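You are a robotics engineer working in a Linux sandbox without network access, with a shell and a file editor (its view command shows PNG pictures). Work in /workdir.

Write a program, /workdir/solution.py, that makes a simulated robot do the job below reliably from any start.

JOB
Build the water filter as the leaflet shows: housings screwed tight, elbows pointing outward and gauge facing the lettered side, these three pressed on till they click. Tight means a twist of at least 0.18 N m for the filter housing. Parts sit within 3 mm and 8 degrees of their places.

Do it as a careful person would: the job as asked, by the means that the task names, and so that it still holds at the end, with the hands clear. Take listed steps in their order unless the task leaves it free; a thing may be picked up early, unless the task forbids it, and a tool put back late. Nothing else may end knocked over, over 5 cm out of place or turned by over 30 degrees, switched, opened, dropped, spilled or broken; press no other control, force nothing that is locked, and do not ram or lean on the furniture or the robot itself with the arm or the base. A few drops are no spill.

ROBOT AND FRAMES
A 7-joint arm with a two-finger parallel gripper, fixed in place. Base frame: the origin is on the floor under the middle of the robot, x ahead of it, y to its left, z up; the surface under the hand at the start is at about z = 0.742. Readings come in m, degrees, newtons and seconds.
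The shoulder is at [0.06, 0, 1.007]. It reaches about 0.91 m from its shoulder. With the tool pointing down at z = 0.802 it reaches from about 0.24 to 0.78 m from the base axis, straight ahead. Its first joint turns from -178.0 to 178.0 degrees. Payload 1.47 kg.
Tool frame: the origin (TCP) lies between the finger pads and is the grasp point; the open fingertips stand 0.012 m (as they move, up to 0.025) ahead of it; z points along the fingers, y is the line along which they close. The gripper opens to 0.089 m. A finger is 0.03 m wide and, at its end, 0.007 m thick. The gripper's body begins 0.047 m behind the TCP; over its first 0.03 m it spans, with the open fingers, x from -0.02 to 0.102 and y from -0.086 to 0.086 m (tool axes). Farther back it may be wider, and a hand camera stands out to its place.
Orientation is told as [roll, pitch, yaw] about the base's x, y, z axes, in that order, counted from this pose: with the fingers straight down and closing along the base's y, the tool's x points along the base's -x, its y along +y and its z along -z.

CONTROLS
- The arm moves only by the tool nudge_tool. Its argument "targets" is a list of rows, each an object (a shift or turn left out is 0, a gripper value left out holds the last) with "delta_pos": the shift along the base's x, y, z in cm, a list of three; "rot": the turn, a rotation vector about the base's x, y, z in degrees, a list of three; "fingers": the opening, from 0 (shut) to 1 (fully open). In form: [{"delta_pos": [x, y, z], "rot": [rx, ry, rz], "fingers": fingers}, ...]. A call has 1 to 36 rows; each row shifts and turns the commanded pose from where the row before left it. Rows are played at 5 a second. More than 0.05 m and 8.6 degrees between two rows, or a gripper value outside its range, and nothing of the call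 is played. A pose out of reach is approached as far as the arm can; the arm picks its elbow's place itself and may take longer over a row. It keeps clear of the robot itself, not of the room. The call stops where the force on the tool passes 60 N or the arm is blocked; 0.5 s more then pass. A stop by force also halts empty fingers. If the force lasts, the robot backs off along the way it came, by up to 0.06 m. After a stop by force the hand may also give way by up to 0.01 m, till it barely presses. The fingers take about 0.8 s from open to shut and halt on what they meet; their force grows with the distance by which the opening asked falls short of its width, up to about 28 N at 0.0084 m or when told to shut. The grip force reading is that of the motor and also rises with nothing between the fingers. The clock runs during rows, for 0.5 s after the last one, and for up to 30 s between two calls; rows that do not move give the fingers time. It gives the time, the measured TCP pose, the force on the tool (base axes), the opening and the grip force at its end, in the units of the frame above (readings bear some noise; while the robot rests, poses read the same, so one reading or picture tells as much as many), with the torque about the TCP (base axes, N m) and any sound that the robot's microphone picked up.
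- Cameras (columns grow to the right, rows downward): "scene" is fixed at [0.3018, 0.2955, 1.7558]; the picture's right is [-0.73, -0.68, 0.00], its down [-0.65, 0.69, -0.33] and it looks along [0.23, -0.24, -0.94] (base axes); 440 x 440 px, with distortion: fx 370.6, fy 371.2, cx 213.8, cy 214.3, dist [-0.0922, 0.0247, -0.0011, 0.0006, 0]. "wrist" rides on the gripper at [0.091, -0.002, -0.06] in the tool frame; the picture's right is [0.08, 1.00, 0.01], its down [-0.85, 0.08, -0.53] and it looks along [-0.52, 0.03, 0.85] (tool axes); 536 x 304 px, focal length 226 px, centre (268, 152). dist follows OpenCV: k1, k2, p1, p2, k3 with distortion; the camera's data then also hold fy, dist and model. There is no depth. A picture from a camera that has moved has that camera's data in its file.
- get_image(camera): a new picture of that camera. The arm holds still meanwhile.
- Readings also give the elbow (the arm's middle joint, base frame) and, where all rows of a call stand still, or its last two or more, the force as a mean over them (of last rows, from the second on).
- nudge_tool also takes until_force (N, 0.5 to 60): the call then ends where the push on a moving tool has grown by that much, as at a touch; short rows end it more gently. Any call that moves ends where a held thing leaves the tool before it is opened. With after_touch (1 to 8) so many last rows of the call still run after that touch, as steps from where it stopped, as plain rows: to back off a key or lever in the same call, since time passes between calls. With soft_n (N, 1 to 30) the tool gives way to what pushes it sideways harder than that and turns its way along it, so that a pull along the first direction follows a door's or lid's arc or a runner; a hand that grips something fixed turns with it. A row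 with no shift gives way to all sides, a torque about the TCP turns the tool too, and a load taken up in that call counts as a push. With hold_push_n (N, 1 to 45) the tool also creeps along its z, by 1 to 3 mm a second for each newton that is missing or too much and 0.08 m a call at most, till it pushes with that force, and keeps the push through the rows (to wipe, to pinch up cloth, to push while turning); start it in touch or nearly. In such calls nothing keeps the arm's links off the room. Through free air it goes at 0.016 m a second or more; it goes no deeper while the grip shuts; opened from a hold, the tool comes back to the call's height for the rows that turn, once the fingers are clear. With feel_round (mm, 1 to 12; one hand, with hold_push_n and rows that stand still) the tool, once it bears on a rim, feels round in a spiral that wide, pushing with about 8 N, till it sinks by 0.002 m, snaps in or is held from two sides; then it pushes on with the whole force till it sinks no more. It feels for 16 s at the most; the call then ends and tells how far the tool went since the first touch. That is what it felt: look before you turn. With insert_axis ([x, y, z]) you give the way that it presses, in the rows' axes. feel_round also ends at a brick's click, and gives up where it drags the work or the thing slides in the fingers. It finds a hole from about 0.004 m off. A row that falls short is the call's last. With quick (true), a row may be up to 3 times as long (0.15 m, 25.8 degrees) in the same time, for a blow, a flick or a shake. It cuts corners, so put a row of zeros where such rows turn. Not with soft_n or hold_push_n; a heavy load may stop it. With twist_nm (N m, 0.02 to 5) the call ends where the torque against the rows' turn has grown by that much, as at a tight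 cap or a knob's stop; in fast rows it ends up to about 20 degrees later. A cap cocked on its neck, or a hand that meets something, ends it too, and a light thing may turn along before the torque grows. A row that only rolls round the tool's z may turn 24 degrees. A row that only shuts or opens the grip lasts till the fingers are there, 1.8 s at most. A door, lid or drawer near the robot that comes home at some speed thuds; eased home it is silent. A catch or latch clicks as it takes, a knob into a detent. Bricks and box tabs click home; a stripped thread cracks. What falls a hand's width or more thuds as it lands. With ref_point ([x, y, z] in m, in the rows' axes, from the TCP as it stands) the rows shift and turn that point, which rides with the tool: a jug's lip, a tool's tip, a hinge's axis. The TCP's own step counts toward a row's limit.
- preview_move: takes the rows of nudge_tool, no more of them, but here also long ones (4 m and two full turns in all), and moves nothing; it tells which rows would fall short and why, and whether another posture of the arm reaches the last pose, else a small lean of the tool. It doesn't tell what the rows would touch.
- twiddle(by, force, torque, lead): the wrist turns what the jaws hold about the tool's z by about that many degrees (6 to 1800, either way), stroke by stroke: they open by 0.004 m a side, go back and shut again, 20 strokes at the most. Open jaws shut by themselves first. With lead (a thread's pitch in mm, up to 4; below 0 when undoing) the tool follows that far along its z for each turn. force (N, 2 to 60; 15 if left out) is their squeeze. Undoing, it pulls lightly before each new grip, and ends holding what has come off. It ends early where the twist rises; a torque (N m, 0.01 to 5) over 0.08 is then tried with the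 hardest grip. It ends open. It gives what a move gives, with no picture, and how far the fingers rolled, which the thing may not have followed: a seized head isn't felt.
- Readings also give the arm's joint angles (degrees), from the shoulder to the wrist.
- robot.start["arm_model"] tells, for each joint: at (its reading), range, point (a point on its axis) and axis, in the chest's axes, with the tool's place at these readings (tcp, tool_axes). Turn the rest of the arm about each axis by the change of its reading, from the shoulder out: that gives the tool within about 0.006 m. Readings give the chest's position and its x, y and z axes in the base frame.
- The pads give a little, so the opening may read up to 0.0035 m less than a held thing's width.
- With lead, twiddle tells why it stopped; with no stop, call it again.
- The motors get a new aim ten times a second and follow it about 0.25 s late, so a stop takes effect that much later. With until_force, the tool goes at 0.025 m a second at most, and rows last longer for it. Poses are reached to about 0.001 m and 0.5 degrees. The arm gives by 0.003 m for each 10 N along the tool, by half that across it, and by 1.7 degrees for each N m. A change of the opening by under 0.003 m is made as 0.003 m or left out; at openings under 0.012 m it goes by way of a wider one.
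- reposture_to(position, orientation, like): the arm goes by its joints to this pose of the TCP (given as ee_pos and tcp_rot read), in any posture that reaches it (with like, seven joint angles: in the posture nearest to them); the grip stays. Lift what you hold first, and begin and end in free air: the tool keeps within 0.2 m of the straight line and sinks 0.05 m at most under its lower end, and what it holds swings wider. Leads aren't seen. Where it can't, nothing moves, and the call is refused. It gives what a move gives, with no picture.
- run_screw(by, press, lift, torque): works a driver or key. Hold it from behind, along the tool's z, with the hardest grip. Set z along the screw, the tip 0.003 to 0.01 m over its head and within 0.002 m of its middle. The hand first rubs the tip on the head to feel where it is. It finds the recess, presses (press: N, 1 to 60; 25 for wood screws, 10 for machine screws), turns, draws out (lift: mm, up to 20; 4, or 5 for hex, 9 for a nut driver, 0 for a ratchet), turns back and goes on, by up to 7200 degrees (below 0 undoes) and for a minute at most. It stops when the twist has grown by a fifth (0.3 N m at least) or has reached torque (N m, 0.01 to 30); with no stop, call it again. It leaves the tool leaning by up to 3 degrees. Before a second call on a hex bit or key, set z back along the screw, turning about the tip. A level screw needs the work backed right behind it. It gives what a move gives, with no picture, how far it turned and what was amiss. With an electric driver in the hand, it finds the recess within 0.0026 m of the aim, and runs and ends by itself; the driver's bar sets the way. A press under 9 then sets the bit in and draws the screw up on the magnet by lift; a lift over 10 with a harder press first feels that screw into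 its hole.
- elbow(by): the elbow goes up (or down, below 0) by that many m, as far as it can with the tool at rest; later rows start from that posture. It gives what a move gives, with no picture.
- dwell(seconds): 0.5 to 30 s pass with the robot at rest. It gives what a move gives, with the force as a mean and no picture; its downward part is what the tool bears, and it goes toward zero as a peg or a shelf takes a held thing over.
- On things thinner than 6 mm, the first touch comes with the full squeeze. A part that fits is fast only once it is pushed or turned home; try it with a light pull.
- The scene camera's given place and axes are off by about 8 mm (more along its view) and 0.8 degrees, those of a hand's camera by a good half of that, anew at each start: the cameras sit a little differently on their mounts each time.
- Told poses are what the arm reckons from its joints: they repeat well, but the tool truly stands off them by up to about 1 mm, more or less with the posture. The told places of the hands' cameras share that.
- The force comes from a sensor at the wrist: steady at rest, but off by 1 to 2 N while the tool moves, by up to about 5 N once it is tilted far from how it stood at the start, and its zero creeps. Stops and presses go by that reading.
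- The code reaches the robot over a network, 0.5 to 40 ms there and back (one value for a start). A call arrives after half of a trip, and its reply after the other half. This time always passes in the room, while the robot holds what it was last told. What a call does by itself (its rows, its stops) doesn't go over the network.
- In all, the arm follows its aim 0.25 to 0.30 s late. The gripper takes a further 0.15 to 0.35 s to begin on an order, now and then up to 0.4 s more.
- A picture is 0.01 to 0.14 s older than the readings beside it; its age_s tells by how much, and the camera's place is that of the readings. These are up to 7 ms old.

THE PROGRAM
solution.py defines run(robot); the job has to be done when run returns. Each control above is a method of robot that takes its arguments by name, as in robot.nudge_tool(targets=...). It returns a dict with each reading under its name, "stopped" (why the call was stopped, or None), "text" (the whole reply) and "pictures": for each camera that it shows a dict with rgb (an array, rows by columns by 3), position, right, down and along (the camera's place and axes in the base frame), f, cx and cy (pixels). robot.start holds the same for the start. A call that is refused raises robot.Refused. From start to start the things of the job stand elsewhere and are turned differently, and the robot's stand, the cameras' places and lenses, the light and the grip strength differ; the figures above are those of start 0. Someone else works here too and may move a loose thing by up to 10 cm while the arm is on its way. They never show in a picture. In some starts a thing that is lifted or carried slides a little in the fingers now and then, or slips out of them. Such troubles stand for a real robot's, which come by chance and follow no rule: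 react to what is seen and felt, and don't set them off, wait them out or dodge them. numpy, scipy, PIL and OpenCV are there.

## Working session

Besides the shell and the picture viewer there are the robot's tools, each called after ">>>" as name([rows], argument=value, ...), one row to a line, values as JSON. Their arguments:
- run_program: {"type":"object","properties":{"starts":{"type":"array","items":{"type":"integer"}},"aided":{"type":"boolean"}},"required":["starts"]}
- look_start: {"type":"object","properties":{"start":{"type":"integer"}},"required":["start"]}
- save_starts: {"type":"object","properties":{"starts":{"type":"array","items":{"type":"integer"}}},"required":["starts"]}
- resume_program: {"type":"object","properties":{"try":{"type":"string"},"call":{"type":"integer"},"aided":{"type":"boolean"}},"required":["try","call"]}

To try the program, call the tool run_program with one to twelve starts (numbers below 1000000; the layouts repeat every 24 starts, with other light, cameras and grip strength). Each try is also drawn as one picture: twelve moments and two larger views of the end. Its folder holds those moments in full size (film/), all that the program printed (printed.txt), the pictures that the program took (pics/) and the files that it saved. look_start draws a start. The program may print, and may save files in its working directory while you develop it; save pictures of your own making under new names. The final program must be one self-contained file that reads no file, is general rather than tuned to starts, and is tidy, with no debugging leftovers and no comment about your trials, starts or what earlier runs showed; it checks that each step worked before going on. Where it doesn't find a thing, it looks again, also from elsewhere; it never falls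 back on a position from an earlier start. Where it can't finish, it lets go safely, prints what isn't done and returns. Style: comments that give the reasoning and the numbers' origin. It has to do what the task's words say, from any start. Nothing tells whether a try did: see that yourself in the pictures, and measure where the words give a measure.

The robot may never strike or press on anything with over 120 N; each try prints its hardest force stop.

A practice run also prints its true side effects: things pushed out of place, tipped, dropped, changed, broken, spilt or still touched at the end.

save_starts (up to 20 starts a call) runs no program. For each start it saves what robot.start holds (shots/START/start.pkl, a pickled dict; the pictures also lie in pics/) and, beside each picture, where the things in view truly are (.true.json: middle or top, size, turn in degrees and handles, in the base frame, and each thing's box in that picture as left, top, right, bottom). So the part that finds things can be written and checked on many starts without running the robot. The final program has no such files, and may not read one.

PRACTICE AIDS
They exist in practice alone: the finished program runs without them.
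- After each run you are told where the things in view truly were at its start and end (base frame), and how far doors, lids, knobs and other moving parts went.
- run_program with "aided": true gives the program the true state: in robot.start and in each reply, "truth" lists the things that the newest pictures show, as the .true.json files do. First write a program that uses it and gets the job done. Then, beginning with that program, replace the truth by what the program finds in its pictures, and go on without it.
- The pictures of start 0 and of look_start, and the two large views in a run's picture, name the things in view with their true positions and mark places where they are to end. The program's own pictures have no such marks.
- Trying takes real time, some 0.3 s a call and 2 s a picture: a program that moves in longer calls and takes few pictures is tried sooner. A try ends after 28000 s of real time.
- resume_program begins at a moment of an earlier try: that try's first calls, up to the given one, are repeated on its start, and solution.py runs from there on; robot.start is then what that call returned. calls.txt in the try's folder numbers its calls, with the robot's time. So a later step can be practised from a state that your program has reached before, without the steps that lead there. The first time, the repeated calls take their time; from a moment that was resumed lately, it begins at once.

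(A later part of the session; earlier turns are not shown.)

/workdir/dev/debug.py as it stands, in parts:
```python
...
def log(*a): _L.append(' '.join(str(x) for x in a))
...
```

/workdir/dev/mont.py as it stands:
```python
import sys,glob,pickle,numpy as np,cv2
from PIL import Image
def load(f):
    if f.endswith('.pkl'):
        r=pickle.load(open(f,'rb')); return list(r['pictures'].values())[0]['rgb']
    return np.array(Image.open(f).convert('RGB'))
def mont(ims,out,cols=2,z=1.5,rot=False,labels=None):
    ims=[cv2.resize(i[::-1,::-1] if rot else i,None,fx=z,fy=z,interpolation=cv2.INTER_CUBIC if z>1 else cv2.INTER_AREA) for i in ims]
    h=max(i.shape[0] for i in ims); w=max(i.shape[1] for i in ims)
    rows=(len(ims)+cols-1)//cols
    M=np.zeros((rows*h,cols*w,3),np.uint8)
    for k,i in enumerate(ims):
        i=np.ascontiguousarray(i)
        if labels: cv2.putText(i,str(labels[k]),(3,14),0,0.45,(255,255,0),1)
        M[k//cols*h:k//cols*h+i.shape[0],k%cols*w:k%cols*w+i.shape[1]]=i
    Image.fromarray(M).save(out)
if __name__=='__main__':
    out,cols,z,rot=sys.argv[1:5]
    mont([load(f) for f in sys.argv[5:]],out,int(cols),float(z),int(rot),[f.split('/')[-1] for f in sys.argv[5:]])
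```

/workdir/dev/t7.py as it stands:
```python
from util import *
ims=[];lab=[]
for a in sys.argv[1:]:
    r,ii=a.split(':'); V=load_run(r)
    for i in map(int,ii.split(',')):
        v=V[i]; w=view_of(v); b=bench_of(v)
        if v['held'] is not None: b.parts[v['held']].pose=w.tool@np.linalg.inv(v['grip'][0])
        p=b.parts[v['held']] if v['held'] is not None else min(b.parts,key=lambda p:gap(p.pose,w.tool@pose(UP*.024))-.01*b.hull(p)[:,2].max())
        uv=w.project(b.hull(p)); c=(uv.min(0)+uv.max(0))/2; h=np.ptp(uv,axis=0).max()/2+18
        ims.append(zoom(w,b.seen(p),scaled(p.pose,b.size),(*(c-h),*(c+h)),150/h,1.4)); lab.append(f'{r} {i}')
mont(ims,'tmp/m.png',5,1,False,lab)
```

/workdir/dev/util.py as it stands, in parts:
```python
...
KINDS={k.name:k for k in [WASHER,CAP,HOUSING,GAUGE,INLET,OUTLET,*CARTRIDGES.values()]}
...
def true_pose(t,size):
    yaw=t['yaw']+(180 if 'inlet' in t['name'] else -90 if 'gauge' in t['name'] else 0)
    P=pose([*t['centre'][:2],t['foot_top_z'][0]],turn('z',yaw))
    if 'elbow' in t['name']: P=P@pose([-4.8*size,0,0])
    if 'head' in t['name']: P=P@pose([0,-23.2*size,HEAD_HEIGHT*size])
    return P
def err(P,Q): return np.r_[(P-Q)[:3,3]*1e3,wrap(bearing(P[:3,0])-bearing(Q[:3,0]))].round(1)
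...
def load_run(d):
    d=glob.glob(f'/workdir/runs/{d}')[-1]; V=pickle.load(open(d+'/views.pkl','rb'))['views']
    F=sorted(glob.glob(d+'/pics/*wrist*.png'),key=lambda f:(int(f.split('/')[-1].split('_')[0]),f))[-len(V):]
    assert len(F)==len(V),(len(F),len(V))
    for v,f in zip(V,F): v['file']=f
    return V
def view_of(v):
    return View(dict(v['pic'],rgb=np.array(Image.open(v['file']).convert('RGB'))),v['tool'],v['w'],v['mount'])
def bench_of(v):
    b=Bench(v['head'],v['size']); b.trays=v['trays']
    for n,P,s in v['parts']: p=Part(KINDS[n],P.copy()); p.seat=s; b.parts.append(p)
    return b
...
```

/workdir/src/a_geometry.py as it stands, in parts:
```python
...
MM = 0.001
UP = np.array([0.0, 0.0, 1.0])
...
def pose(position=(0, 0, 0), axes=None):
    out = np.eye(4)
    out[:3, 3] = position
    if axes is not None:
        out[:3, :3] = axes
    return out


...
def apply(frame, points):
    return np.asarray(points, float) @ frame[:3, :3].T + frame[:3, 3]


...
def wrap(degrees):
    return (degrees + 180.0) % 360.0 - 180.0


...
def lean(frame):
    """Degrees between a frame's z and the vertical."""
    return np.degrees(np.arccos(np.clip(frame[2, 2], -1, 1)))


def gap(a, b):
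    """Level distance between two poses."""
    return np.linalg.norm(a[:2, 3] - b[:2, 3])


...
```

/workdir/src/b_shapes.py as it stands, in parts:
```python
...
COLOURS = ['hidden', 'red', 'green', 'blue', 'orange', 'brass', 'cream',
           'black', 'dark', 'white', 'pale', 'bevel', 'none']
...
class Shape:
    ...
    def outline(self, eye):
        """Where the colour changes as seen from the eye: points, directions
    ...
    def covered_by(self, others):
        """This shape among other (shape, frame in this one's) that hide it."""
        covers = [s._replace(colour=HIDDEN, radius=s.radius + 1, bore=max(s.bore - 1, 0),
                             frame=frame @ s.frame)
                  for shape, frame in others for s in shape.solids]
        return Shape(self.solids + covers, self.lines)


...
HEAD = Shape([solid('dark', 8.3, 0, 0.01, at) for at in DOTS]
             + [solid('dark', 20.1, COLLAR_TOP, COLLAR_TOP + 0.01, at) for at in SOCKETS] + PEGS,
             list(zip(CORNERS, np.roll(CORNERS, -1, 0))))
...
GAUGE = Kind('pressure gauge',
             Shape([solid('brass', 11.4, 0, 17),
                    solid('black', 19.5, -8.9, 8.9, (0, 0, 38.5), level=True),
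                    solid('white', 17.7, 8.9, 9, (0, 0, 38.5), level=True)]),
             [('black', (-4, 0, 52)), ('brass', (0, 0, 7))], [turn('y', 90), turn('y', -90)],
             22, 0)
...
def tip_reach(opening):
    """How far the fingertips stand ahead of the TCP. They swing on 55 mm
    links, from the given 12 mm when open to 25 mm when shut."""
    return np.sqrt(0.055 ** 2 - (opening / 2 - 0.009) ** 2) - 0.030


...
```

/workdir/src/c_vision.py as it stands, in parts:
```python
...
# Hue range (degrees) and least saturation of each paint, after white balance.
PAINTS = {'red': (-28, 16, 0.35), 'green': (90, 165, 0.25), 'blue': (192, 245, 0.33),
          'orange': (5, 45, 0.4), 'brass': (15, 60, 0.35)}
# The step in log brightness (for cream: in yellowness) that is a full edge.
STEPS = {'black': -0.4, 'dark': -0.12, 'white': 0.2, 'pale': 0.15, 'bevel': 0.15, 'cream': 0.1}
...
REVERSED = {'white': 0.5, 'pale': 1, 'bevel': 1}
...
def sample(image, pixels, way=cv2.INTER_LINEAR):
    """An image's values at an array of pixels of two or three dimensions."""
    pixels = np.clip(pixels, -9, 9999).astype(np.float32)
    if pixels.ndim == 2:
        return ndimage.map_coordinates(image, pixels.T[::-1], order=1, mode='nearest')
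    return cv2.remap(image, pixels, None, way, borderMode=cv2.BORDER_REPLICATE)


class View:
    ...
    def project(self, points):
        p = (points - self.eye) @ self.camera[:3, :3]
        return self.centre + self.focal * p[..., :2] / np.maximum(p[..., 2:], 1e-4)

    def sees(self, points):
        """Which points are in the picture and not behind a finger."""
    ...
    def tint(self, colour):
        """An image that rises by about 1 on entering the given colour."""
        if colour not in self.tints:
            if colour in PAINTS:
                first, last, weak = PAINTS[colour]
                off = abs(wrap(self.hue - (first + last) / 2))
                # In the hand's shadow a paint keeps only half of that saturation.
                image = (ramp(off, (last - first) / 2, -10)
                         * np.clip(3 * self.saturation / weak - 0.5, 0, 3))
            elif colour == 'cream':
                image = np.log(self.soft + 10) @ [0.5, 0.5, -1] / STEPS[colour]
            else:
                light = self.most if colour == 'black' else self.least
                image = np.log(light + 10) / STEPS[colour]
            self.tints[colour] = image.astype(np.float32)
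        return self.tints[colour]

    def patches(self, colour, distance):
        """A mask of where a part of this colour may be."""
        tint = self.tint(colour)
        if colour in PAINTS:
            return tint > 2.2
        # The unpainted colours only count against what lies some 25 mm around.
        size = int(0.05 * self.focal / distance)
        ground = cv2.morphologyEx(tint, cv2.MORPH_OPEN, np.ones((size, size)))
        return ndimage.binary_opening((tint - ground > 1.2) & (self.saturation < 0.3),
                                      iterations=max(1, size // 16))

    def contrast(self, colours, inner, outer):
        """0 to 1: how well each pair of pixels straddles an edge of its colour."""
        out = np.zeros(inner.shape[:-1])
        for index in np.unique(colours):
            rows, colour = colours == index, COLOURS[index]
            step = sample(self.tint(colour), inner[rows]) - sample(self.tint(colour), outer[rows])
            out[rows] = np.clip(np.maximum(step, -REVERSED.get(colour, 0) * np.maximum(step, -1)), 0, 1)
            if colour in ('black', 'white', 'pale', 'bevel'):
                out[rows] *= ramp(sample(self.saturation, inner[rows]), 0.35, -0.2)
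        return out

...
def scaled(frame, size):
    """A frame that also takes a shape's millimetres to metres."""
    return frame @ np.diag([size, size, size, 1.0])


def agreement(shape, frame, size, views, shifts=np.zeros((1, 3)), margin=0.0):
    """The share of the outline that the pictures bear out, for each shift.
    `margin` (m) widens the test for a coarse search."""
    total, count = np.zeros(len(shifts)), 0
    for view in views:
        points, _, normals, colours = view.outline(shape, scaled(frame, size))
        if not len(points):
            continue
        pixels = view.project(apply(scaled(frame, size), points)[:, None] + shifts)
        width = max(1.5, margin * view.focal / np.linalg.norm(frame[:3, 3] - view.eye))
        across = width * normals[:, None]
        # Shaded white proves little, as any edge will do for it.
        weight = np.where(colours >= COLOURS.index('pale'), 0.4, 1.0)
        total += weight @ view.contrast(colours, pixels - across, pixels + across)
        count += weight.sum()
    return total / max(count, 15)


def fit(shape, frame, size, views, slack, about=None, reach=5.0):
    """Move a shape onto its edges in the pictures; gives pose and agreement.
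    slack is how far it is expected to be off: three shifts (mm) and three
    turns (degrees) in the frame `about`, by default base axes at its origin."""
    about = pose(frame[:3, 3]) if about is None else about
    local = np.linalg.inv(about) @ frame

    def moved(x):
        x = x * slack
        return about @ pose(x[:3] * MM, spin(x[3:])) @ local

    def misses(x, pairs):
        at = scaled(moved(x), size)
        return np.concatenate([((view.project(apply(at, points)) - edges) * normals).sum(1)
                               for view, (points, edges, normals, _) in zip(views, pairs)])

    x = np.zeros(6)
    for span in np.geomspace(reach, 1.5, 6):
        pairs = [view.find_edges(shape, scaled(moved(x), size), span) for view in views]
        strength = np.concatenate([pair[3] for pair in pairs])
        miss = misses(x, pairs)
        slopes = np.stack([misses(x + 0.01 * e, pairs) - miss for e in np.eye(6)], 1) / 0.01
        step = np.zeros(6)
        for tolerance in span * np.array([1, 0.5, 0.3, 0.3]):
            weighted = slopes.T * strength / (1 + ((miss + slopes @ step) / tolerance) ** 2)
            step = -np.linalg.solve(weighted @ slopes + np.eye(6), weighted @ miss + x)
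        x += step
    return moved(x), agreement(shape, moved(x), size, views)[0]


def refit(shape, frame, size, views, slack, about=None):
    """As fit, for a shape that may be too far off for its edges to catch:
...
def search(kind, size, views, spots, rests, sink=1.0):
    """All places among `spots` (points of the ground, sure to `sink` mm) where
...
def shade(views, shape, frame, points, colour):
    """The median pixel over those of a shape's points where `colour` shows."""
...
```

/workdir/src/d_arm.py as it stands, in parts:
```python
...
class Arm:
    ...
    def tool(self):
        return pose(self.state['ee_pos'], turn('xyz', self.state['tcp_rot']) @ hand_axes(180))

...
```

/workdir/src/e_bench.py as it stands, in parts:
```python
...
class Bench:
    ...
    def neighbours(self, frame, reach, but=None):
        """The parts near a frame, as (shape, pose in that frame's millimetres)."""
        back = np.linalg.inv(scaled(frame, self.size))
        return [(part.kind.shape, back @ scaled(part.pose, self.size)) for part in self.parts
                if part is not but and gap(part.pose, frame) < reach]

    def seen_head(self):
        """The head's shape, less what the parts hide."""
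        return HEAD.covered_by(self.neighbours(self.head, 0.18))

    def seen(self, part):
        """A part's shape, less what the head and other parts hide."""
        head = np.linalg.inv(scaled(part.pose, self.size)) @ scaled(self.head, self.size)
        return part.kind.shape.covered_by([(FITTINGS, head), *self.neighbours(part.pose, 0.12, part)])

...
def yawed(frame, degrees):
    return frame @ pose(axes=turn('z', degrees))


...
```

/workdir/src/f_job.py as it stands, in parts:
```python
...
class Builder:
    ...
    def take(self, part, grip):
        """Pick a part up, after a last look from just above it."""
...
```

```bash
cd /workdir && python dev/t7.py 015_start1:12 015_start10:12,13,15,22,24 015_start11:12,13 015_start3:67 015_start9:68; dev/calls 015_start3 275 280 260; echo;  dev/calls 015_start9 292 296 160; dev/calls 015_start9 313 317 160; dev/calls 015_start9 334 338 160; echo; dev/calls 015_start11 36 40;  dev/calls 015_start11 84 87; sed -n 276,280p runs/015_start3/calls.txt | cut -c1-250
```

```text
275 8 until_force: 3.5 [.5354 -.2637 .8947] [.1 -.1 149.5] F [1.4 -.3 .2] T [.04 .21 .0] w .0496 .1 12.5
276 3  [.5355 -.2636 .895] [.1 -.1 149.5] F [1.21 -.14 .07] T [.01 .19 .0] w .0355 28.1 12.5
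278 4  [.5354 -.2634 .91] [.1 .0 149.5] F [1.17 -.16 -.11] T [.01 .18 .0] w .0 19.2 11.8 [stopped in row 4: the held thing left the tool; the commanded pose is now the measured one]
279 3  [.5353 -.2634 .9099] [.1 -.1 149.5] F [1.22 -.19 -.11] T [.02 .17 .0] w .0101 .1 11.8
280 18  [.4505 -.0002 1.0601] [.0 -.2 -179.9] F [1.13 -.13 -.15] T [.02 .21 .0] w .0101 .0 -15.4

292 8 until_force: 3.5 [.6318 -.3758 .8954] [.0 -15.9 -89.7] F [-.6 .1 .0] T [-.02 -.09 .04] w .0532 .1 -10.7
293 3  [.6318 -.3758 .8955] [.0 -15.9 -89.6] F [-.44 .09 -.03] T [-.02 -.04 .03] w .0388 27.9 -10.7
295 4  [.6323 -.3751 .9108] [.1 -15.9 -89.7] F [-.69 .0 -.37] T [-.04 -.11 .02] w .0 16.5 -101.5 [stopped in row 4: the held thing left the tool; the commanded 
296 3  [.6323 -.3751 .9109] [.1 -15.9 -89.7] F [-.69 -.01 -.1] T [.01 -.09 .02] w .0099 .0 -101.5
313 8 until_force: 3.5 [.6312 -.3758 .8951] [-.2 -16.1 -89.5] F [-.7 .3 .1] T [-.05 -.1 .04] w .0524 .1 -10.9
314 3  [.6312 -.376 .8952] [.1 -15.9 -89.5] F [-.71 .33 -.01] T [-.03 -.1 .04] w .0388 28.1 -101.0
316 4  [.6317 -.3758 .911] [.1 -16.0 -89.5] F [-.73 .06 .06] T [-.02 -.12 .04] w .0 16.2 -101.9 [stopped in row 4: the held thing left the tool; the commanded p
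317 3  [.6316 -.3759 .9109] [.1 -16.0 -89.5] F [-.74 .06 -.09] T [-.02 -.13 .04] w .0099 .0 -101.9
334 8 until_force: 3.5 [.6317 -.3769 .894] [-.2 -15.9 -89.6] F [-.8 .1 -.1] T [-.01 -.12 .05] w .0524 .1 -101.0
335 3  [.6316 -.3768 .894] [.2 -15.9 -89.7] F [-.62 .13 -.15] T [-.01 -.15 .04] w .0384 27.6 -10.9
337 4  [.6318 -.3767 .9089] [.1 -15.9 -89.7] F [-.65 -.03 -1.37] T [-.04 -.09 .03] w .0384 28.4 -101.7
338 22  [.6149 -.0495 1.0492] [.3 -16.0 -178.0] F [-.72 .1 -1.46] T [-.02 -.08 .0] w .0384 28.3 .4

36 3  [.4355 .2293 .7715] [.0 .0 18.0] F [.45 .53 -.2] T [-.08 .07 .01] w .0308 5.2 36.3
38 4  [.4353 .2296 .7864] [.0 .0 18.0] F [.06 .65 -.56] T [-.11 .03 .0] w .0308 5.4 35.5
39 21  [.6143 -.0796 .8339] [.0 -.1 17.0] F [.36 .62 -.7] T [-.07 .04 .0] w .0308 5.6 1.3
84 6 until_force: 3.5 [.441 .2929 .7761] [.1 -24.0 17.0] F [.7 .5 -.3] T [-.07 .1 .04] w .0465 .1 35.4
85 3  [.4412 .2932 .777] [.1 -24.0 169.5] F [.47 .32 1.43] T [-.08 .13 .06] w .0292 1.0 35.7
87 4  [.4408 .2931 .7906] [.1 -24.0 169.5] F [.83 .55 -.5] T [-.07 .15 .05] w .0283 .1 36.0
276 514.2 s nudge_tool
277 514.2 s get_image
278 515.5 s nudge_tool
279 517.0 s nudge_tool
280 521.2 s nudge_tool
```

View /workdir/tmp/m.png

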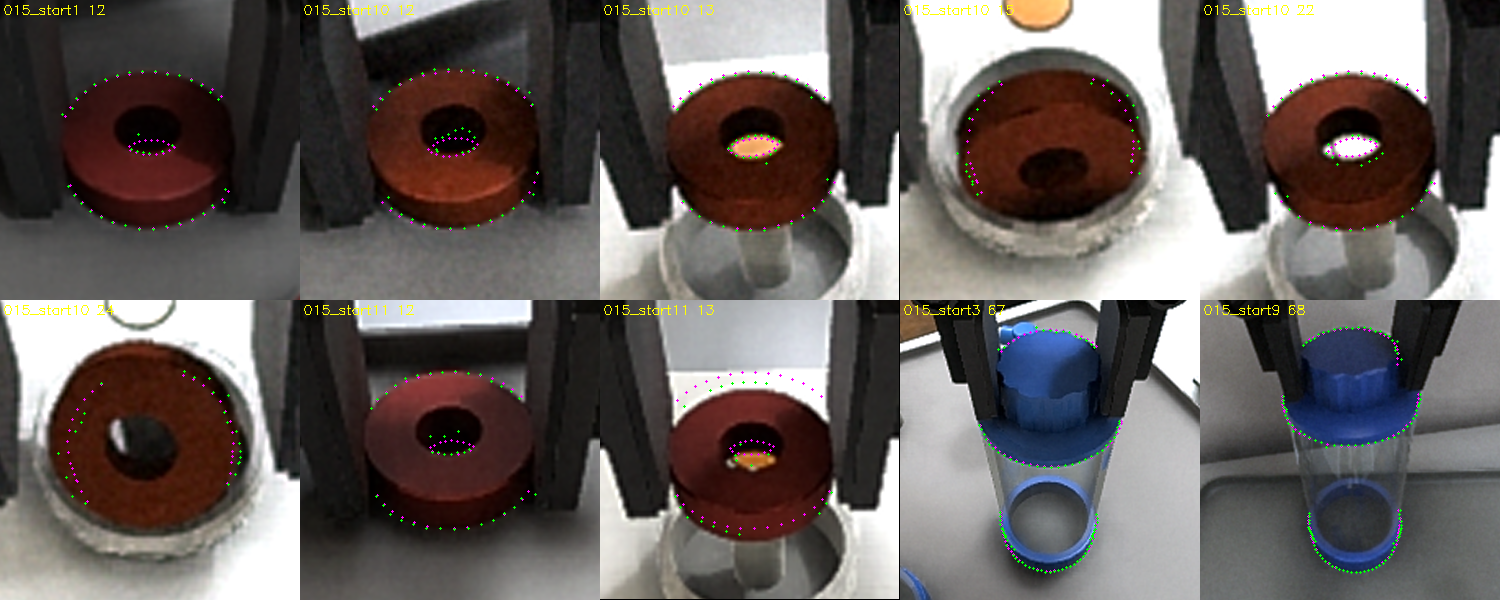

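```bash
cd /workdir && cat > solution.py <<'E'
import numpy as np
def run(robot):
    robot.get_image(camera='wrist')
    for i in range(10):
        r=robot.nudge_tool(targets=[{'delta_pos':[0,0,.2]},{},{}])
        T=[t for t in r.get('truth') or [] if 'housing' in t['name']]
        t=min(T,key=lambda t:np.linalg.norm(np.subtract(t['centre'],r['ee_pos'])))
        print(r['ee_pos'][2],r['mean force'],r['gripper_width'],r['grip_force'],t['centre'],t['tilt'],r['stopped'])
E
```

```text
(no output)
```

>>> resume_program(try="015_start9", call=293, aided=true)

```text
start 9: the program ran to its end; ended at 594 s after 11 calls; force stops 0; side effects: the hand isn't clear of filter housing; picture: runs/016_start9/film.png
truly, at the start (base frame, m): filter head middle [0.585, 0.039, 0.768], turned -88.0 degrees; seat washer middle [0.436, 0.414, 0.746], turned 43.0 degrees; end cap middle [0.507, 0.394, 0.749], turned -32.0 degrees; sediment cartridge middle [0.58, 0.423, 0.79], turned 67.0 degrees; seat washer middle [0.401, 0.362, 0.746], turned 66.0 degrees; end cap middle [0.49, 0.314, 0.749], turned -107.0 degrees; carbon cartridge middle [0.588, 0.264, 0.79], turned -41.0 degrees; seat washer middle [0.435, 0.271, 0.746], turned -109.0 degrees; end cap middle [0.487, 0.272, 0.749], turned -35.0 degrees; softener cartridge middle [0.59, 0.322, 0.79], turned 169.0 degrees; inlet elbow middle [0.459, -0.368, 0.759], turned 152.0 degrees; outlet elbow middle [0.482, -0.244, 0.759], turned -29.0 degrees; filter housing middle [0.652, -0.214, 0.812], turned 169.0 degrees; pressure gauge middle [0.56, -0.278, 0.772], turned 96.0 degrees; filter housing middle [0.644, -0.306, 0.812], turned -156.0 degrees; filter housing middle [0.632, -0.382, 0.812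], turned -19.0 degrees
truly, at the end (base frame, m): filter head middle [0.585, 0.039, 0.768], turned -88.0 degrees; sediment cartridge middle [0.601, 0.129, 0.829], turned 130.0 degrees; carbon cartridge middle [0.605, 0.039, 0.829], turned -69.0 degrees; end cap middle [0.608, -0.05, 0.877], turned -103.0 degrees; softener cartridge middle [0.608, -0.05, 0.829], turned 103.0 degrees; inlet elbow middle [0.459, -0.368, 0.759], turned 152.0 degrees; outlet elbow middle [0.482, -0.244, 0.759], turned -29.0 degrees; filter housing middle [0.601, 0.129, 0.841], turned 112.0 degrees; pressure gauge middle [0.56, -0.278, 0.772], turned 96.0 degrees; filter housing middle [0.604, 0.04, 0.841], turned 147.0 degrees; filter housing middle [0.632, -0.382, 0.812], turned -17.0 degrees; parts tray middle [0.592, -0.293, 0.745], turned -95.0 degrees; water filter leaflet middle [0.886, -0.174, 0.87], turned -95.0 degrees
0.8969 [-0.47, -0.01, -1.27] 0.0388 28.1 [0.632, -0.382, 0.813] 0 None
0.8987 [-0.6, 0.05, -1.3] 0.0388 27.5 [0.632, -0.382, 0.815] 0 None
0.9011 [-0.61, 0.01, -1.27] 0.0388 27.7 [0.632, -0.382, 0.817] 0 None
0.9027 [-0.67, 0.06, -1.3] 0.0388 27.8 [0.632, -0.382, 0.819] 0 None
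0.9051 [-0.7, 0.02, -1.28] 0.0388 27.9 [0.632, -0.382, 0.822] 0 None
0.907 [-0.56, -0.05, -1.33] 0.0388 27.9 [0.633, -0.382, 0.823] 0 None
0.9097 [-0.64, 0.06, -1.35] 0.0388 27.6 [0.633, -0.382, 0.826] 0 None
0.9117 [-0.51, 0.08, -0.37] 0.0 16.5 [0.632, -0.382, 0.812] 0 stopped in row 3: the held thing left the tool; the commanded pose is now the measured one
0.9138 [-0.61, -0.01, -0.21] 0.0 20.7 [0.632, -0.382, 0.812] 0 None
0.9158 [-0.66, 0.09, -0.14] 0.0 20.0 [0.632, -0.382, 0.812] 0 None
```

```bash
cd /workdir
cat > dev/t10.py <<'E'
from util import *
ims=[]
for r in sys.argv[1:]:
    V=load_run(r); k=next(i for i,v in enumerate(V) if v['parts'] and len(v['parts'])==15); v=V[k]; b=bench_of(v)
    W=[view_of(dict(x,mount=v['mount'])) for x in V[k-11:k-6]]
    X,Y=np.meshgrid(np.arange(.82,.22,-.002),np.arange(.68,-.64,-.002),indexing='ij'); G=np.stack([X,Y,X*0+b.table+.014],-1)
    S=0;C=0
    for w in W:
        m=w.sees(G.reshape(-1,3)).reshape(X.shape)[...,None]/np.linalg.norm(G-w.eye,axis=2,keepdims=True)**12; S=S+m*sample(w.rgb,w.project(G)); C=C+m
    im=np.clip(S/np.maximum(C,1e-9),0,255).astype(np.uint8)
    for t in b.trays: cv2.polylines(im,[np.round(np.c_[.68-t[:,1],.82-t[:,0]]/.002).astype(np.int32)],True,(255,0,255))
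    ims.append(im)
mont(ims,'tmp/m.png',2,1.0,False,sys.argv[1:])
E
python dev/t10.py 015_start2 015_start5 015_start11 015_start10; grep -h trays runs/015_start*/log.txt | tr -d 'ary()[] \n'; echo; dev/lg 015_start6 | sed -n '/mount_part inlet/,$p' | head -14;  grep -n -A12 'slide_on inlet' runs/015_start6/log.txt | grep until | cut -c1-150|head -3
```

```text
ts264.,300.,252.,300.ts272.,330.,332.,260.ts282.,318.,268.,318.ts308.,260.,310.,246.ts298.,262.,300.,252.ts290.,320.,280.,322.ts322.,266.,270.,322.ts286.,304.,272.,306.ts274.,316.,266.,316.ts308.,282.,276.,308.ts314.,292.,294.,314.ts262.,330.,266.,330.
> mount_part inlet elbow (call 334)
 loose v71 inlet elbow 0.97 moved [ 0.6 0.1 -0. ] ERR [-0.4 0.2 0.7 0.1]
 load v72 inlet elbow 0.91/0.91 slid [ 0.2 -0.1] ERR [-1.3 0.4 0.7 1.1]
 load v73 inlet elbow 0.95/0.96 slid [-0.4 0.1 -0. ] ERR [-0.7 0.8 0.7 1.1]
 loose v74 inlet elbow 0.98 moved [ 0.6 -0.1 0.1] ERR [-0.6 -0.3 0.6 -1.2]
 load v75 inlet elbow 0.73/0.68 slid [-0.1 -0.] ERR [-0.6 -0.3 0.6 -1.2]
 load v76 inlet elbow 0.97/0.98 slid [ 0.2 0.2 -0. ] ERR [-0.2 -0.4 0.7 -0.5] tilt 1/0.3
 head v76 0.87 moved [0.3 0.6 0.2] ERR [-0.9 0.3 0.5 -0.2]
 load v77 inlet elbow 0.98/0.99 slid [-0.2 0.] ERR [-0.3 -1. 0.9 -0.2]
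 head v77 0.88 moved [-0.2 -0.] ERR [-1.1 0.3 0.5 -0.1]
 load v78 inlet elbow 0.98/0.99 slid [-0.2 -0.1 -0. ] ERR [-0.1 -1.1 0.7 -0.7]
 head v78 0.84 moved [-0.2 -0.] ERR [-1.3 0.3 0.5 -0.1]
 load v79 inlet elbow 0.98/0.99 slid [-0. 0.1] ERR [ 0.6 -0.9 0.9 -1.2] tilt 1/0.3
 head v79 0.85 moved [ 0. -0.1] ERR [-1.2 0.2 0.5 -0.1]
510-    # 360 t695.5 nud 20 {'until_force': 3.5} [0.4635, 0.1764, 0.8166] [-0.2, -8.0, -3.2] F [0.6, -0.6, -0.4] T [0.06, 0.09, 0.0] w 0.0303 28.1 q3,
578-    # 408 t768.1 nud 20 {'until_force': 3.5} [0.4631, 0.1758, 0.8075] [0.0, -7.8, -3.0] F [0.2, -0.5, 0.3] T [0.06, 0.02, 0.0] w 0.0303 27.5 q3,7 
```

View /workdir/tmp/m.png

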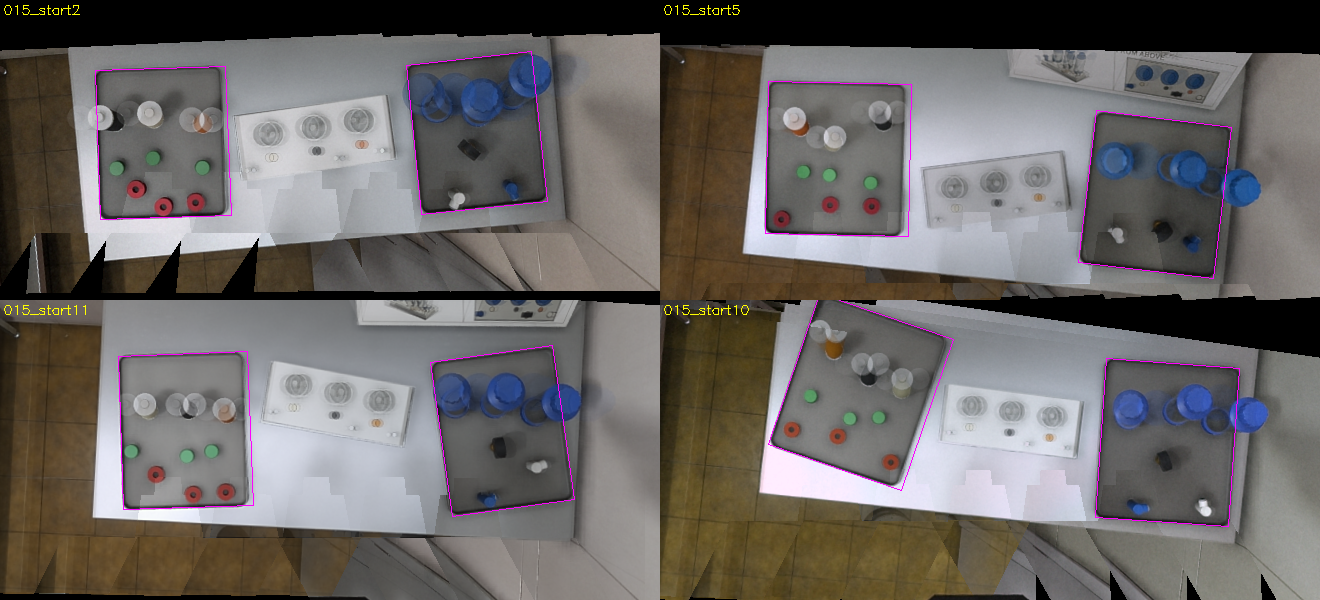

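```bash
cd /workdir && grep -E '^    # (3[5-9][0-9]|4[0-9][0-9]|5[0-4][0-9]) ' runs/015_start6/log.txt | grep 'nud 2[01] {.until' | sed "s/{'until_force': 3.5}//; s/T \[.*q3,7//; s/stopped in //; s/the force on the tool//" | cut -c5-170 | head -12; dev/calls 015_start6 358 361 400; grep -h 'nud [0-9]* {.until' runs/015_start*/log.txt | grep -o 'F \[[^]]*\].*stopped in row.*' | sed 's/T \[.*stopped in//' | head -2
python - <<'E'
import sys; sys.path.insert(0,'dev')
from util import *
ims=[];lab=[]
for n in (0,3,6,7,8,9):
    V=load_run(f'015_start{n}')
    I=[i for i,v in enumerate(V) if v['held'] is not None and 'gauge' in v['parts'][v['held']][0]]
    for i in (I[0]-1,I[-1]):
        v=V[i]; w=view_of(v); t=[t for t in v['truth'] if 'gauge' in t['name']][0]
        c=w.project(np.array(t['centre'])).astype(int); ims.append(cv2.getRectSubPix(np.clip(w.rgb*1.3,0,255).astype(np.uint8),(120,120),tuple(map(float,c)))); lab.append(f'{n} {i}')
mont(ims,'tmp/m.png',6,2,True,lab)
E
```

```text
# 360 t695.5 nud 20  [0.4635, 0.1764, 0.8166] [-0.2, -8.0, -3.2] F [0.6, -0.6, -0.4]  -6.2 -145.8 ["row 11:  changed by as much as was asked; the commanded pose now l
# 365 t702.1 nud 20  [0.4626, 0.1761, 0.8143] [-0.2, -8.2, -3.2] F [3.6, -0.9, -0.4]  -6.0 -145.4 ["row 13:  changed by as much as was asked; the commanded pose now l
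# 370 t707.9 nud 20  [0.4639, 0.1758, 0.8172] [-0.2, -7.5, -3.2] F [-0.6, -0.9, 1.2]  -5.7 -146.6 ["row 9:  changed by as much as was asked; the commanded pose now li
# 375 t714.5 nud 20  [0.463, 0.1751, 0.8145] [0.2, -7.7, -3.2] F [0.3, 0.7, 0.0]  -5.4 -146.9 ["row 13:  changed by as much as was asked; the commanded pose now lies 
# 380 t720.5 nud 20  [0.4631, 0.1764, 0.8173] [0.0, -8.1, -2.7] F [0.4, -0.6, -0.1]  -5.1 -146.5 ["row 9:  changed by as much as was asked; the commanded pose now lie
# 385 t726.3 nud 20  [0.46, 0.176, 0.8197] [-0.4, -7.6, -3.2] F [0.3, -0.4, 0.4]  -4.9 -145.7 ["row 8:  changed by as much as was asked; the commanded pose now lies o
# 390 t732.0 nud 20  [0.4658, 0.1757, 0.8197] [0.0, -8.1, -3.2] F [0.4, -0.4, 0.6]  -4.9 -146.2 ["row 8:  changed by as much as was asked; the commanded pose now lies
# 408 t768.1 nud 20  [0.4631, 0.1758, 0.8075] [0.0, -7.8, -3.0] F [0.2, -0.5, 0.3]  0.5 -145.2 ["row 19:  changed by as much as was asked; the commanded pose now lies
# 440 t821.7 nud 20  [0.4509, -0.0835, 0.8201] [-0.2, -7.8, -2.9] F [0.1, -0.4, 0.1]  13.9 167.6 ["row 6:  changed by as much as was asked; the commanded pose now lie
# 445 t827.6 nud 20  [0.4484, -0.0834, 0.8182] [-0.3, -8.3, -2.9] F [0.4, -0.3, -0.2]  13.7 167.3 ["row 9:  changed by as much as was asked; the commanded pose now li
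# 450 t833.1 nud 20  [0.4523, -0.0834, 0.8204] [0.3, -7.9, -3.0] F [0.2, -0.4, 0.4]  13.5 166.7 ["row 7:  changed by as much as was asked; the commanded pose now lies
# 455 t839.1 nud 20  [0.4491, -0.0843, 0.8179] [-0.3, -8.2, -3.4] F [0.3, -0.1, -0.1]  13.5 167.9 ["row 10:  changed by as much as was asked; the commanded pose now l
359 3  [.4639 .1767 .8245] [-.2 -8.1 -3.2] F [.61 -.25 -.35] T [.04 .08 -.01] w .0303 28.1 -145.9
360 20 until_force: 3.5 [.4635 .1764 .8166] [-.2 -8.0 -3.2] F [.6 -.6 -.4] T [.06 .09 .0] w .0303 28.1 -145.8 ["stopped in row 11: the force on the tool changed by as much as was asked; the commanded pose now lies on the rows line as far along as the tool got"]
361 3  [.4647 .1769 .8247] [-.2 -8.1 -3.2] F [.59 -.3 -.22] T [.04 .06 -.02] w .0303 27.7 -145.9
F [-0.8, -0.3, 0.2]  row 23: the force on the tool changed by as much as was asked; the commanded pose now lies on the row's line, as far along as the tool got"]
F [-0.7, 0.1, 0.4]  row 24: the force on the tool changed by as much as was asked; the commanded pose now lies on the row's line, as far along as the tool got"]
```

View /workdir/tmp/m.png

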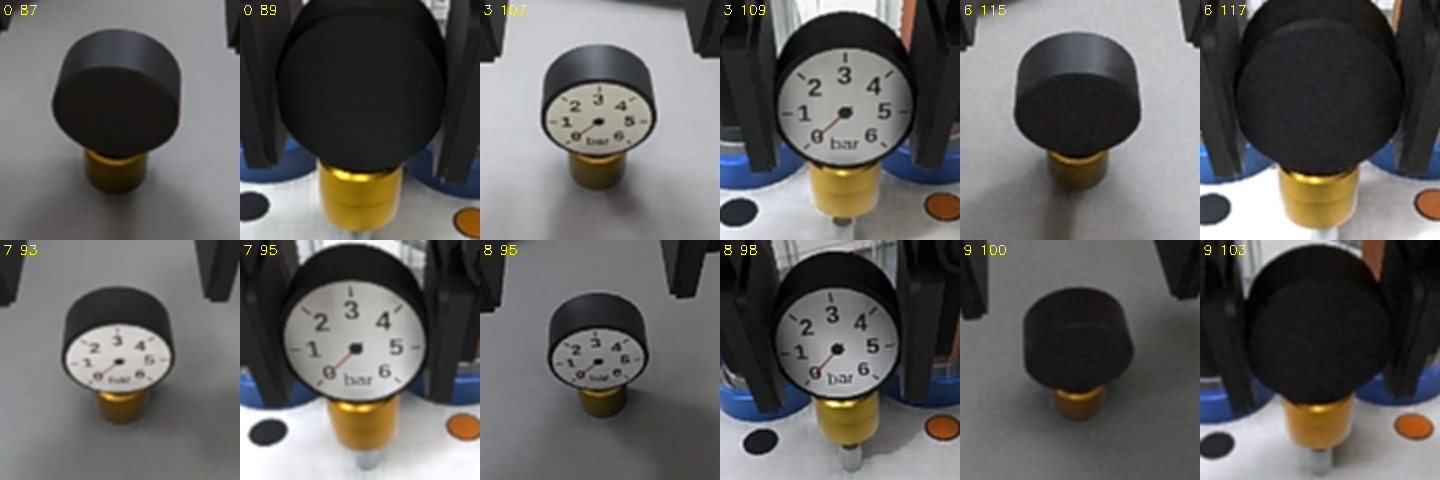

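```bash
cd /workdir
cat > dev/t11.py <<'E'
from util import *
from collections import defaultdict
P={'seat washer':('red',[(11,0,8),(-11,0,8),(0,11,8),(0,-11,8)]),'end cap':('green',[(0,0,12),(0,0,3)]),'filter housing':('blue',[(0,0,130),(0,0,120)]),'inlet elbow':('blue',[(0,0,30),(0,0,10)]),'softener cartridge':('orange',[(0,0,20),(0,0,40)]),'pressure gauge':('brass',[(0,0,0),(0,0,-4)]),'sediment cartridge':('cream',[(0,0,20),(0,0,40)])}
S=defaultdict(lambda:defaultdict(list))
import warnings; warnings.simplefilter('ignore')
for n in range(12):
    V=load_run(f'015_start{n}')
    for v in V:
        if not v['parts'] or len(v['parts'])<15: continue
        w=view_of(v); b=bench_of(v)
        for t in v['truth']:
            if t['name'] in P and t['tilt']<3 and np.linalg.norm(w.eye-t['centre'])<.3 and not (t['name'] in('seat washer','end cap','softener cartridge','sediment cartridge') and gap(pose(t['centre']),b.head)<.12):
                col,pts=P[t['name']]; c=shade([w],KINDS[t['name']].shape,scaled(true_pose(t,b.size),b.size),np.array(pts,float),col)
                if np.isfinite(c).all():
                    h=cv2.cvtColor(c[None,None].astype(np.float32),cv2.COLOR_RGB2HSV)[0,0,0]; S[t['name']][n].append((wrap(h-100)+100,(c.max()-c.min())/(c.max()+10),c.max()))
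for k,d in S.items():
    print(k); print('  hue',[int(np.median(np.array(a)[:,0])) for a in d.values()]); print('  sat',[int(100*np.median(np.array(a)[:,1])) for a in d.values()],'p10',[int(100*np.percentile(np.array(a)[:,1],10)) for a in d.values()])
E
python dev/t11.py
```

```text
seat washer
  hue [0, 2, -6, -12, 6, -7, -3, -12, -3, 1, 12, 2]
  sat [55, 56, 60, 55, 67, 66, 52, 55, 52, 56, 61, 55] p10 [48, 55, 55, 48, 54, 59, 46, 50, 46, 47, 56, 47]
end cap
  hue [135, 131, 134, 132, 130, 128, 150, 129, 146, 126, 130, 140]
  sat [38, 48, 32, 43, 35, 51, 32, 34, 43, 40, 35, 33] p10 [20, 45, 30, 31, 34, 51, 22, 23, 29, 31, 31, 29]
inlet elbow
  hue [226, 225, 215, 220, 221, 219, 221, 219]
  sat [61, 47, 55, 49, 58, 54, 60, 59] p10 [53, 46, 47, 41, 49, 48, 53, 56]
sediment cartridge
  hue [38, 36, 53, 46, 44, 41, 37, 51]
  sat [28, 26, 13, 19, 21, 27, 25, 23] p10 [27, 24, 13, 14, 21, 25, 22, 21]
softener cartridge
  hue [20, 17, 32, 26, 25, 21, 32]
  sat [75, 68, 67, 70, 80, 71, 79] p10 [75, 67, 66, 70, 79, 69, 79]
filter housing
  hue [216, 219, 216, 218, 216, 223, 225]
  sat [60, 65, 57, 50, 63, 58, 60] p10 [41, 46, 36, 36, 42, 42, 60]
pressure gauge
  hue [44, 35, 41, 43, 42, 37, 45, 35]
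  sat [80, 17, 70, 60, 64, 72, 67, 72] p10 [64, 3, 69, 53, 56, 56, 64, 60]
```

```bash
cd /workdir && cat > dev/ed.py <<'E'
def sub(f,a,b,n=1):
    f=f'/workdir/src/{f}.py' if '/' not in f else f
    s=open(f).read(); assert s.count(a)>=1,(f,a); open(f,'w').write(s.replace(a,b) if n==0 else s.replace(a,b,n))
def between(f,a,b,new):
    f=f'/workdir/src/{f}.py' if '/' not in f else f
    s=open(f).read(); i=s.index(a); j=s.index(b,i) if b else len(s); open(f,'w').write(s[:i]+new+s[j:])
E
python - <<'E'
import sys; sys.path.insert(0,'dev')
from ed import *
between('c_vision',"PAINTS = {","# The step in log","""PAINTS = {'red': (-32, 30, 0.35), 'green': (100, 175, 0.22), 'blue': (195, 245, 0.33),
          'orange': (5, 45, 0.4), 'brass': (20, 60, 0.35)}
""")
between('c_vision',"            step = sample(self.tint(colour), inner","            if colour in ('black'","""            tint = self.tint(colour)
            # Shade alone can halve a paint's saturation; that is not an edge.
            step = sample(tint, inner[rows]) - (1 + (colour in PAINTS)) * sample(tint, outer[rows])
            out[rows] = np.clip(step, 0, 1) + REVERSED.get(colour, 0) * np.clip(-step, 0, 1)
""")
between('c_vision',"def agreement(","def fit(",'''def tally(shape, frame, size, views, shifts=np.zeros((1, 3)), margin=0.0):
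    """How much of a shape's outline the pictures bear out, for each shift, and
    how much there is. `margin` (m) widens the test for a coarse search."""
    total, count = np.zeros(len(shifts)), 0
    for view in views:
        points, _, normals, colours = view.outline(shape, scaled(frame, size))
        if not len(points):
            continue
        pixels = view.project(apply(scaled(frame, size), points)[:, None] + shifts)
        width = max(1.5, margin * view.focal / np.linalg.norm(frame[:3, 3] - view.eye))
        across = width * normals[:, None]
        # Shaded white proves little, as any edge will do for it.
        weight = np.where(colours >= COLOURS.index('pale'), 0.4, 1.0)
        total += weight @ view.contrast(colours, pixels - across, pixels + across)
        count += weight.sum()
    return total, count


def agreement(*arguments, **options):
    """The tally as a share; a few points in sight are not enough for a high one."""
    total, count = tally(*arguments, **options)
    return total / max(count, 15)


''')
E
cat > dev/t12.py <<'E'
# offline stats of tracking steps on recorded runs
from util import *
import re
from collections import defaultdict
from multiprocessing import Pool
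def one(r):
    V=load_run(r); out=[]
    for l in open(f'runs/{r}/log.txt'):
        m=re.match(r'   (loose|load|head|seat) v(\d+) ([a-z ]+)?',l)
        if not m: continue
        what,i,name=m[1],int(m[2]),(m[3] or 'filter head').strip(); v=V[i]; w=view_of(v); b=bench_of(v)
        if v['held'] is not None: b.parts[v['held']].pose=w.tool@np.linalg.inv(v['grip'][0])
        T=[t for t in v['truth'] if t['name']==name]
        if not T: continue
        t=min(T,key=lambda t:np.linalg.norm(w.tool[:2,3]-t['centre'][:2])); Q=true_pose(t,b.size)
        if what=='head':
            f,s=fit(b.seen_head(),b.head,b.size,[w],(3,3,.3,.1,.1,3))
            s2=max(fit(HEAD.covered_by(b.neighbours(b.head,.18)),f@pose((d*85*b.size,0,0)),b.size,[w],(3,3,.3,.1,.1,3))[1] for d in (1,-1)) if i%3==0 else np.nan
            out.append((what,name,r,i,s,s2)); continue
        p=min((p for p in b.parts if p.kind.name==name),key=lambda p:gap(p.pose,Q)); k=p.kind
        if what=='load':
            if np.linalg.norm((p.pose-Q)[:3,3])>3.2*MM or abs(lean(p.pose)-t['tilt'])>2: continue
            pads=w.tool@pose((tip_reach(v['grip'][1])-.008)*UP)
            f,s=fit(k.shape,p.pose,b.size,[w],(1.5,.5,0,0,0,0),pads,reach=4)
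            f2,s2=refit(k.shape,p.pose,b.size,[w],(4,.5,0,0,0,0),pads)
            out.append((what,name,r,i,s,gap(f,p.pose)*1e3,s2-s,gap(f2,p.pose)*1e3))
        else:
            if t['tilt']>10: what='BAD'
            f,s=refit(b.seen(p),p.pose,b.size,[w],(3,3,.3,0,0,0 if k.side is None else 6))
            e=[s,gap(f,p.pose)*1e3,0 if k.side is None else (err(f,Q)[3]+90)%180-90]
            if k is GAUGE:
                if abs(err(f,Q)[3])>90: f=yawed(f,180)
                ev=[(lambda a,c:a[0]-c/2)(*tally(k.shape,yawed(f,a),b.size,[w])) for a in (0,180)]; e.append(ev[0]-ev[1])
            out.append((what,name,r,i,*e))
    return out
if __name__=='__main__':
    R=sum(Pool(2).map(one,sys.argv[1:],1),[]); pickle.dump(R,open('tmp/t12.pkl','wb')); S=defaultdict(list)
    for x in R: S[x[:2]].append(x[4:])
    for k in sorted(S): a=np.array(S[k]); print(k[0],k[1][:9],len(a),*[np.nanpercentile(c,[0,10,50,100]) for c in a.T if np.any(c)])
E
time python dev/t12.py $(cd runs; ls -d 015*)
```

```text
BAD seat wash 2 [0.52 0.52 0.52 0.52] [2.79 3.3  5.37 7.96]
head filter he 421 [0.74 0.88 0.95 1.  ] [0.52 0.63 0.78 0.99]
load carbon ca 12 [0.61 0.88 0.93 0.97] [0.33 0.35 0.47 0.69] [-0. -0.  0.  0.] [0.34 0.36 0.48 0.71]
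load end cap 36 [0.53 0.71 0.83 0.97] [0.04 0.14 0.34 2.24] [-0.08 -0.    0.    0.03] [0.05 0.14 0.35 3.38]
load filter ho 58 [0.6  0.74 0.85 0.94] [0.05 0.15 0.29 3.68] [-0.01 -0.   -0.    0.01] [0.05 0.14 0.3  3.86]
load inlet elb 21 [0.55 0.7  0.95 0.99] [0.07 0.13 0.39 1.07] [-0.01 -0.   -0.    0.  ] [0.06 0.14 0.41 1.11]
load outlet el 35 [0.59 0.64 0.69 0.96] [0.02 0.15 0.51 1.8 ] [-0.01 -0.01 -0.    0.04] [0.02 0.15 0.53 6.55]
load pressure  13 [0.52 0.55 0.8  0.89] [0.14 0.18 0.41 0.92] [-0.03 -0.    0.    0.01] [0.13 0.17 0.41 0.92]
load seat wash 68 [0.39 0.5  0.68 0.99] [0.03 0.15 0.32 1.62] [-0.01 -0.    0.    0.02] [0.01 0.15 0.34 1.74]
load sediment  12 [0.69 0.84 0.9  0.97] [0.07 0.09 0.36 1.25] [-0.02 -0.01 -0.    0.  ] [0.07 0.09 0.39 1.28]
load softener  39 [0.51 0.77 0.89 0.96] [0.03 0.14 0.33 1.72] [-0.02 -0.   -0.    0.01] [0.03 0.14 0.34 1.75]
loose carbon ca 6 [0.88 0.89 0.91 0.93] [0.13 0.27 0.59 0.81]
loose end cap 18 [0.85 0.93 0.99 1.  ] [0.27 0.61 0.95 1.84]
loose filter ho 21 [0.81 0.86 0.92 0.98] [0.09 0.14 0.43 0.93]
loose inlet elb 8 [0.87 0.9  0.94 0.99] [0.19 0.24 0.64 1.01] [-2.7  -1.65 -1.1   0.2 ]
loose outlet el 9 [0.72 0.82 0.9  0.94] [0.26 0.27 0.83 2.36] [-1.6 -0.8  0.5  3.2]
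loose pressure  6 [0.62 0.63 0.75 0.92] [0.02 0.21 0.53 1.17] [-0.4  -0.35 -0.2   0.5 ] [13.07 14.06 18.14 22.24]
loose seat wash 31 [0.59 0.64 0.76 0.96] [0.05 0.15 0.39 0.95]
loose sediment  6 [0.66 0.7  0.9  0.92] [0.05 0.13 0.44 0.85]
loose softener  9 [0.7  0.75 0.86 0.89] [0.3  0.4  0.54 1.01]
seat carbon ca 6 [0.91 0.92 0.94 0.96] [0.1  0.1  0.41 0.6 ]
seat end cap 18 [0.97 0.99 1.   1.  ] [0.07 0.25 0.63 1.67]
seat filter ho 18 [0.73 0.78 0.87 0.92] [0.12 0.2  0.37 0.63]
seat inlet elb 12 [0.82 0.87 0.91 0.99] [0.16 0.22 1.01 1.69] [-2.4  -1.95 -1.25 -0.2 ]
seat outlet el 12 [0.53 0.58 0.67 0.72] [0.22 0.36 1.02 1.98] [-0.5   1.14  1.85  2.6 ]
seat pressure  12 [0.57 0.6  0.74 0.87] [0.17 0.37 0.7  1.67] [-1.   -0.66  0.2   0.7 ] [14.49 14.54 18.28 22.51]
seat seat wash 24 [0.51 0.55 0.64 0.75] [0.19 0.36 1.77 8.36]
seat sediment  6 [0.76 0.82 0.89 0.96] [0.19 0.45 0.76 1.23]
seat softener  6 [0.78 0.79 0.82 0.88] [0.15 0.17 0.28 0.7 ]
real	0m33.552s
user	1m4.830s
sys	0m0.373s
```

```bash
cd /workdir && python - <<'E'
import sys; sys.path.insert(0,'dev')
from ed import *
sub('c_vision',"np.clip(3 * self.saturation / weak - 0.5, 0, 3))","np.maximum(3 * self.saturation / weak - 0.5, 0))")
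sub('c_vision',"(1 + (colour in PAINTS)) * sample","(1.6 if colour in PAINTS else 1) * sample")
sub('c_vision',"width = max(1.5, margin * view.focal","width = max(1.5, max(margin, 1.3 * MM) * view.focal")
E
python dev/t12.py $(cd runs; ls -d 015*) | grep -E 'wash|head|cap|outlet|press' | cut -c1-100; python dev/t7.py 015_start4:14,16,17,19 015_start7:14 015_start3:14,18 015_start9:14,18 015_start8:14; python -c "
import pickle;r=pickle.load(open('shots/1/start.pkl','rb'));print([j['range'] for j in r['arm_model']['joints']] if 'joints' in r['arm_model'] else r['arm_model'].keys())"; for n in 0 3 6 7 8 9; do grep -o 'q3,7 [-0-9.]* [-0-9.]*' runs/015_start$n/log.txt | awk '{a=$2<0?-$2:$2;b=$3<0?-$3:$3; if(a>m)m=a; if(b>k)k=b}END{printf "%s/%s ",m,k}'; done; grep -ho "heard[^']*" runs/015*/log.txt | sort | uniq -c
```

```text
BAD seat wash 2 [0.52 0.52 0.52 0.52] [2.22 2.25 2.37 2.52]
head filter he 421 [0.74 0.88 0.95 1.  ] [0.52 0.63 0.78 0.99]
load end cap 36 [0.64 0.77 0.89 1.  ] [0.06 0.13 0.34 2.24] [-0.03 -0.01 -0.    0.03] [0.05 0.14 0.3
load outlet el 35 [0.63 0.68 0.74 0.97] [0.02 0.15 0.51 1.8 ] [-0.01 -0.    0.    0.05] [0.02 0.15 0
load pressure  13 [0.61 0.62 0.78 0.89] [0.14 0.19 0.42 0.95] [-0.01 -0.   -0.    0.  ] [0.15 0.19 0
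load seat wash 68 [0.6  0.65 0.86 1.  ] [0.04 0.16 0.29 1.58] [-0.02 -0.    0.    0.02] [0.01 0.16 0
loose end cap 18 [0.87 0.95 1.   1.  ] [0.27 0.61 0.95 1.84]
loose outlet el 9 [0.72 0.83 0.91 0.94] [0.26 0.27 0.83 2.36] [-1.6 -0.8  0.5  3.2]
loose pressure  6 [0.65 0.65 0.76 0.92] [0.03 0.22 0.53 1.17] [-0.5 -0.4 -0.1  0.6] [12.46 13.78 18.
loose seat wash 31 [0.72 0.77 0.91 1.  ] [0.05 0.16 0.39 0.97]
seat end cap 18 [0.99 1.   1.   1.  ] [0.08 0.26 0.62 1.68]
seat outlet el 12 [0.53 0.58 0.67 0.72] [0.22 0.36 1.02 1.98] [-0.5   1.14  1.85  2.6 ]
seat pressure  12 [0.59 0.61 0.74 0.87] [0.17 0.36 0.71 1.65] [-0.9  -0.84  0.05  0.7 ] [14.38 14.49
seat seat wash 24 [0.7  0.8  0.87 1.  ] [0.2  0.4  0.54 7.96]
dict_keys(['at', 'range', 'point', 'axis', 'slides', 'tcp', 'tool_axes'])
130.8/176.2 104.5/175.6 65.6/175.7 129.2/171.6 66.2/170.8 112.6/172.6      18 heard: snap
```

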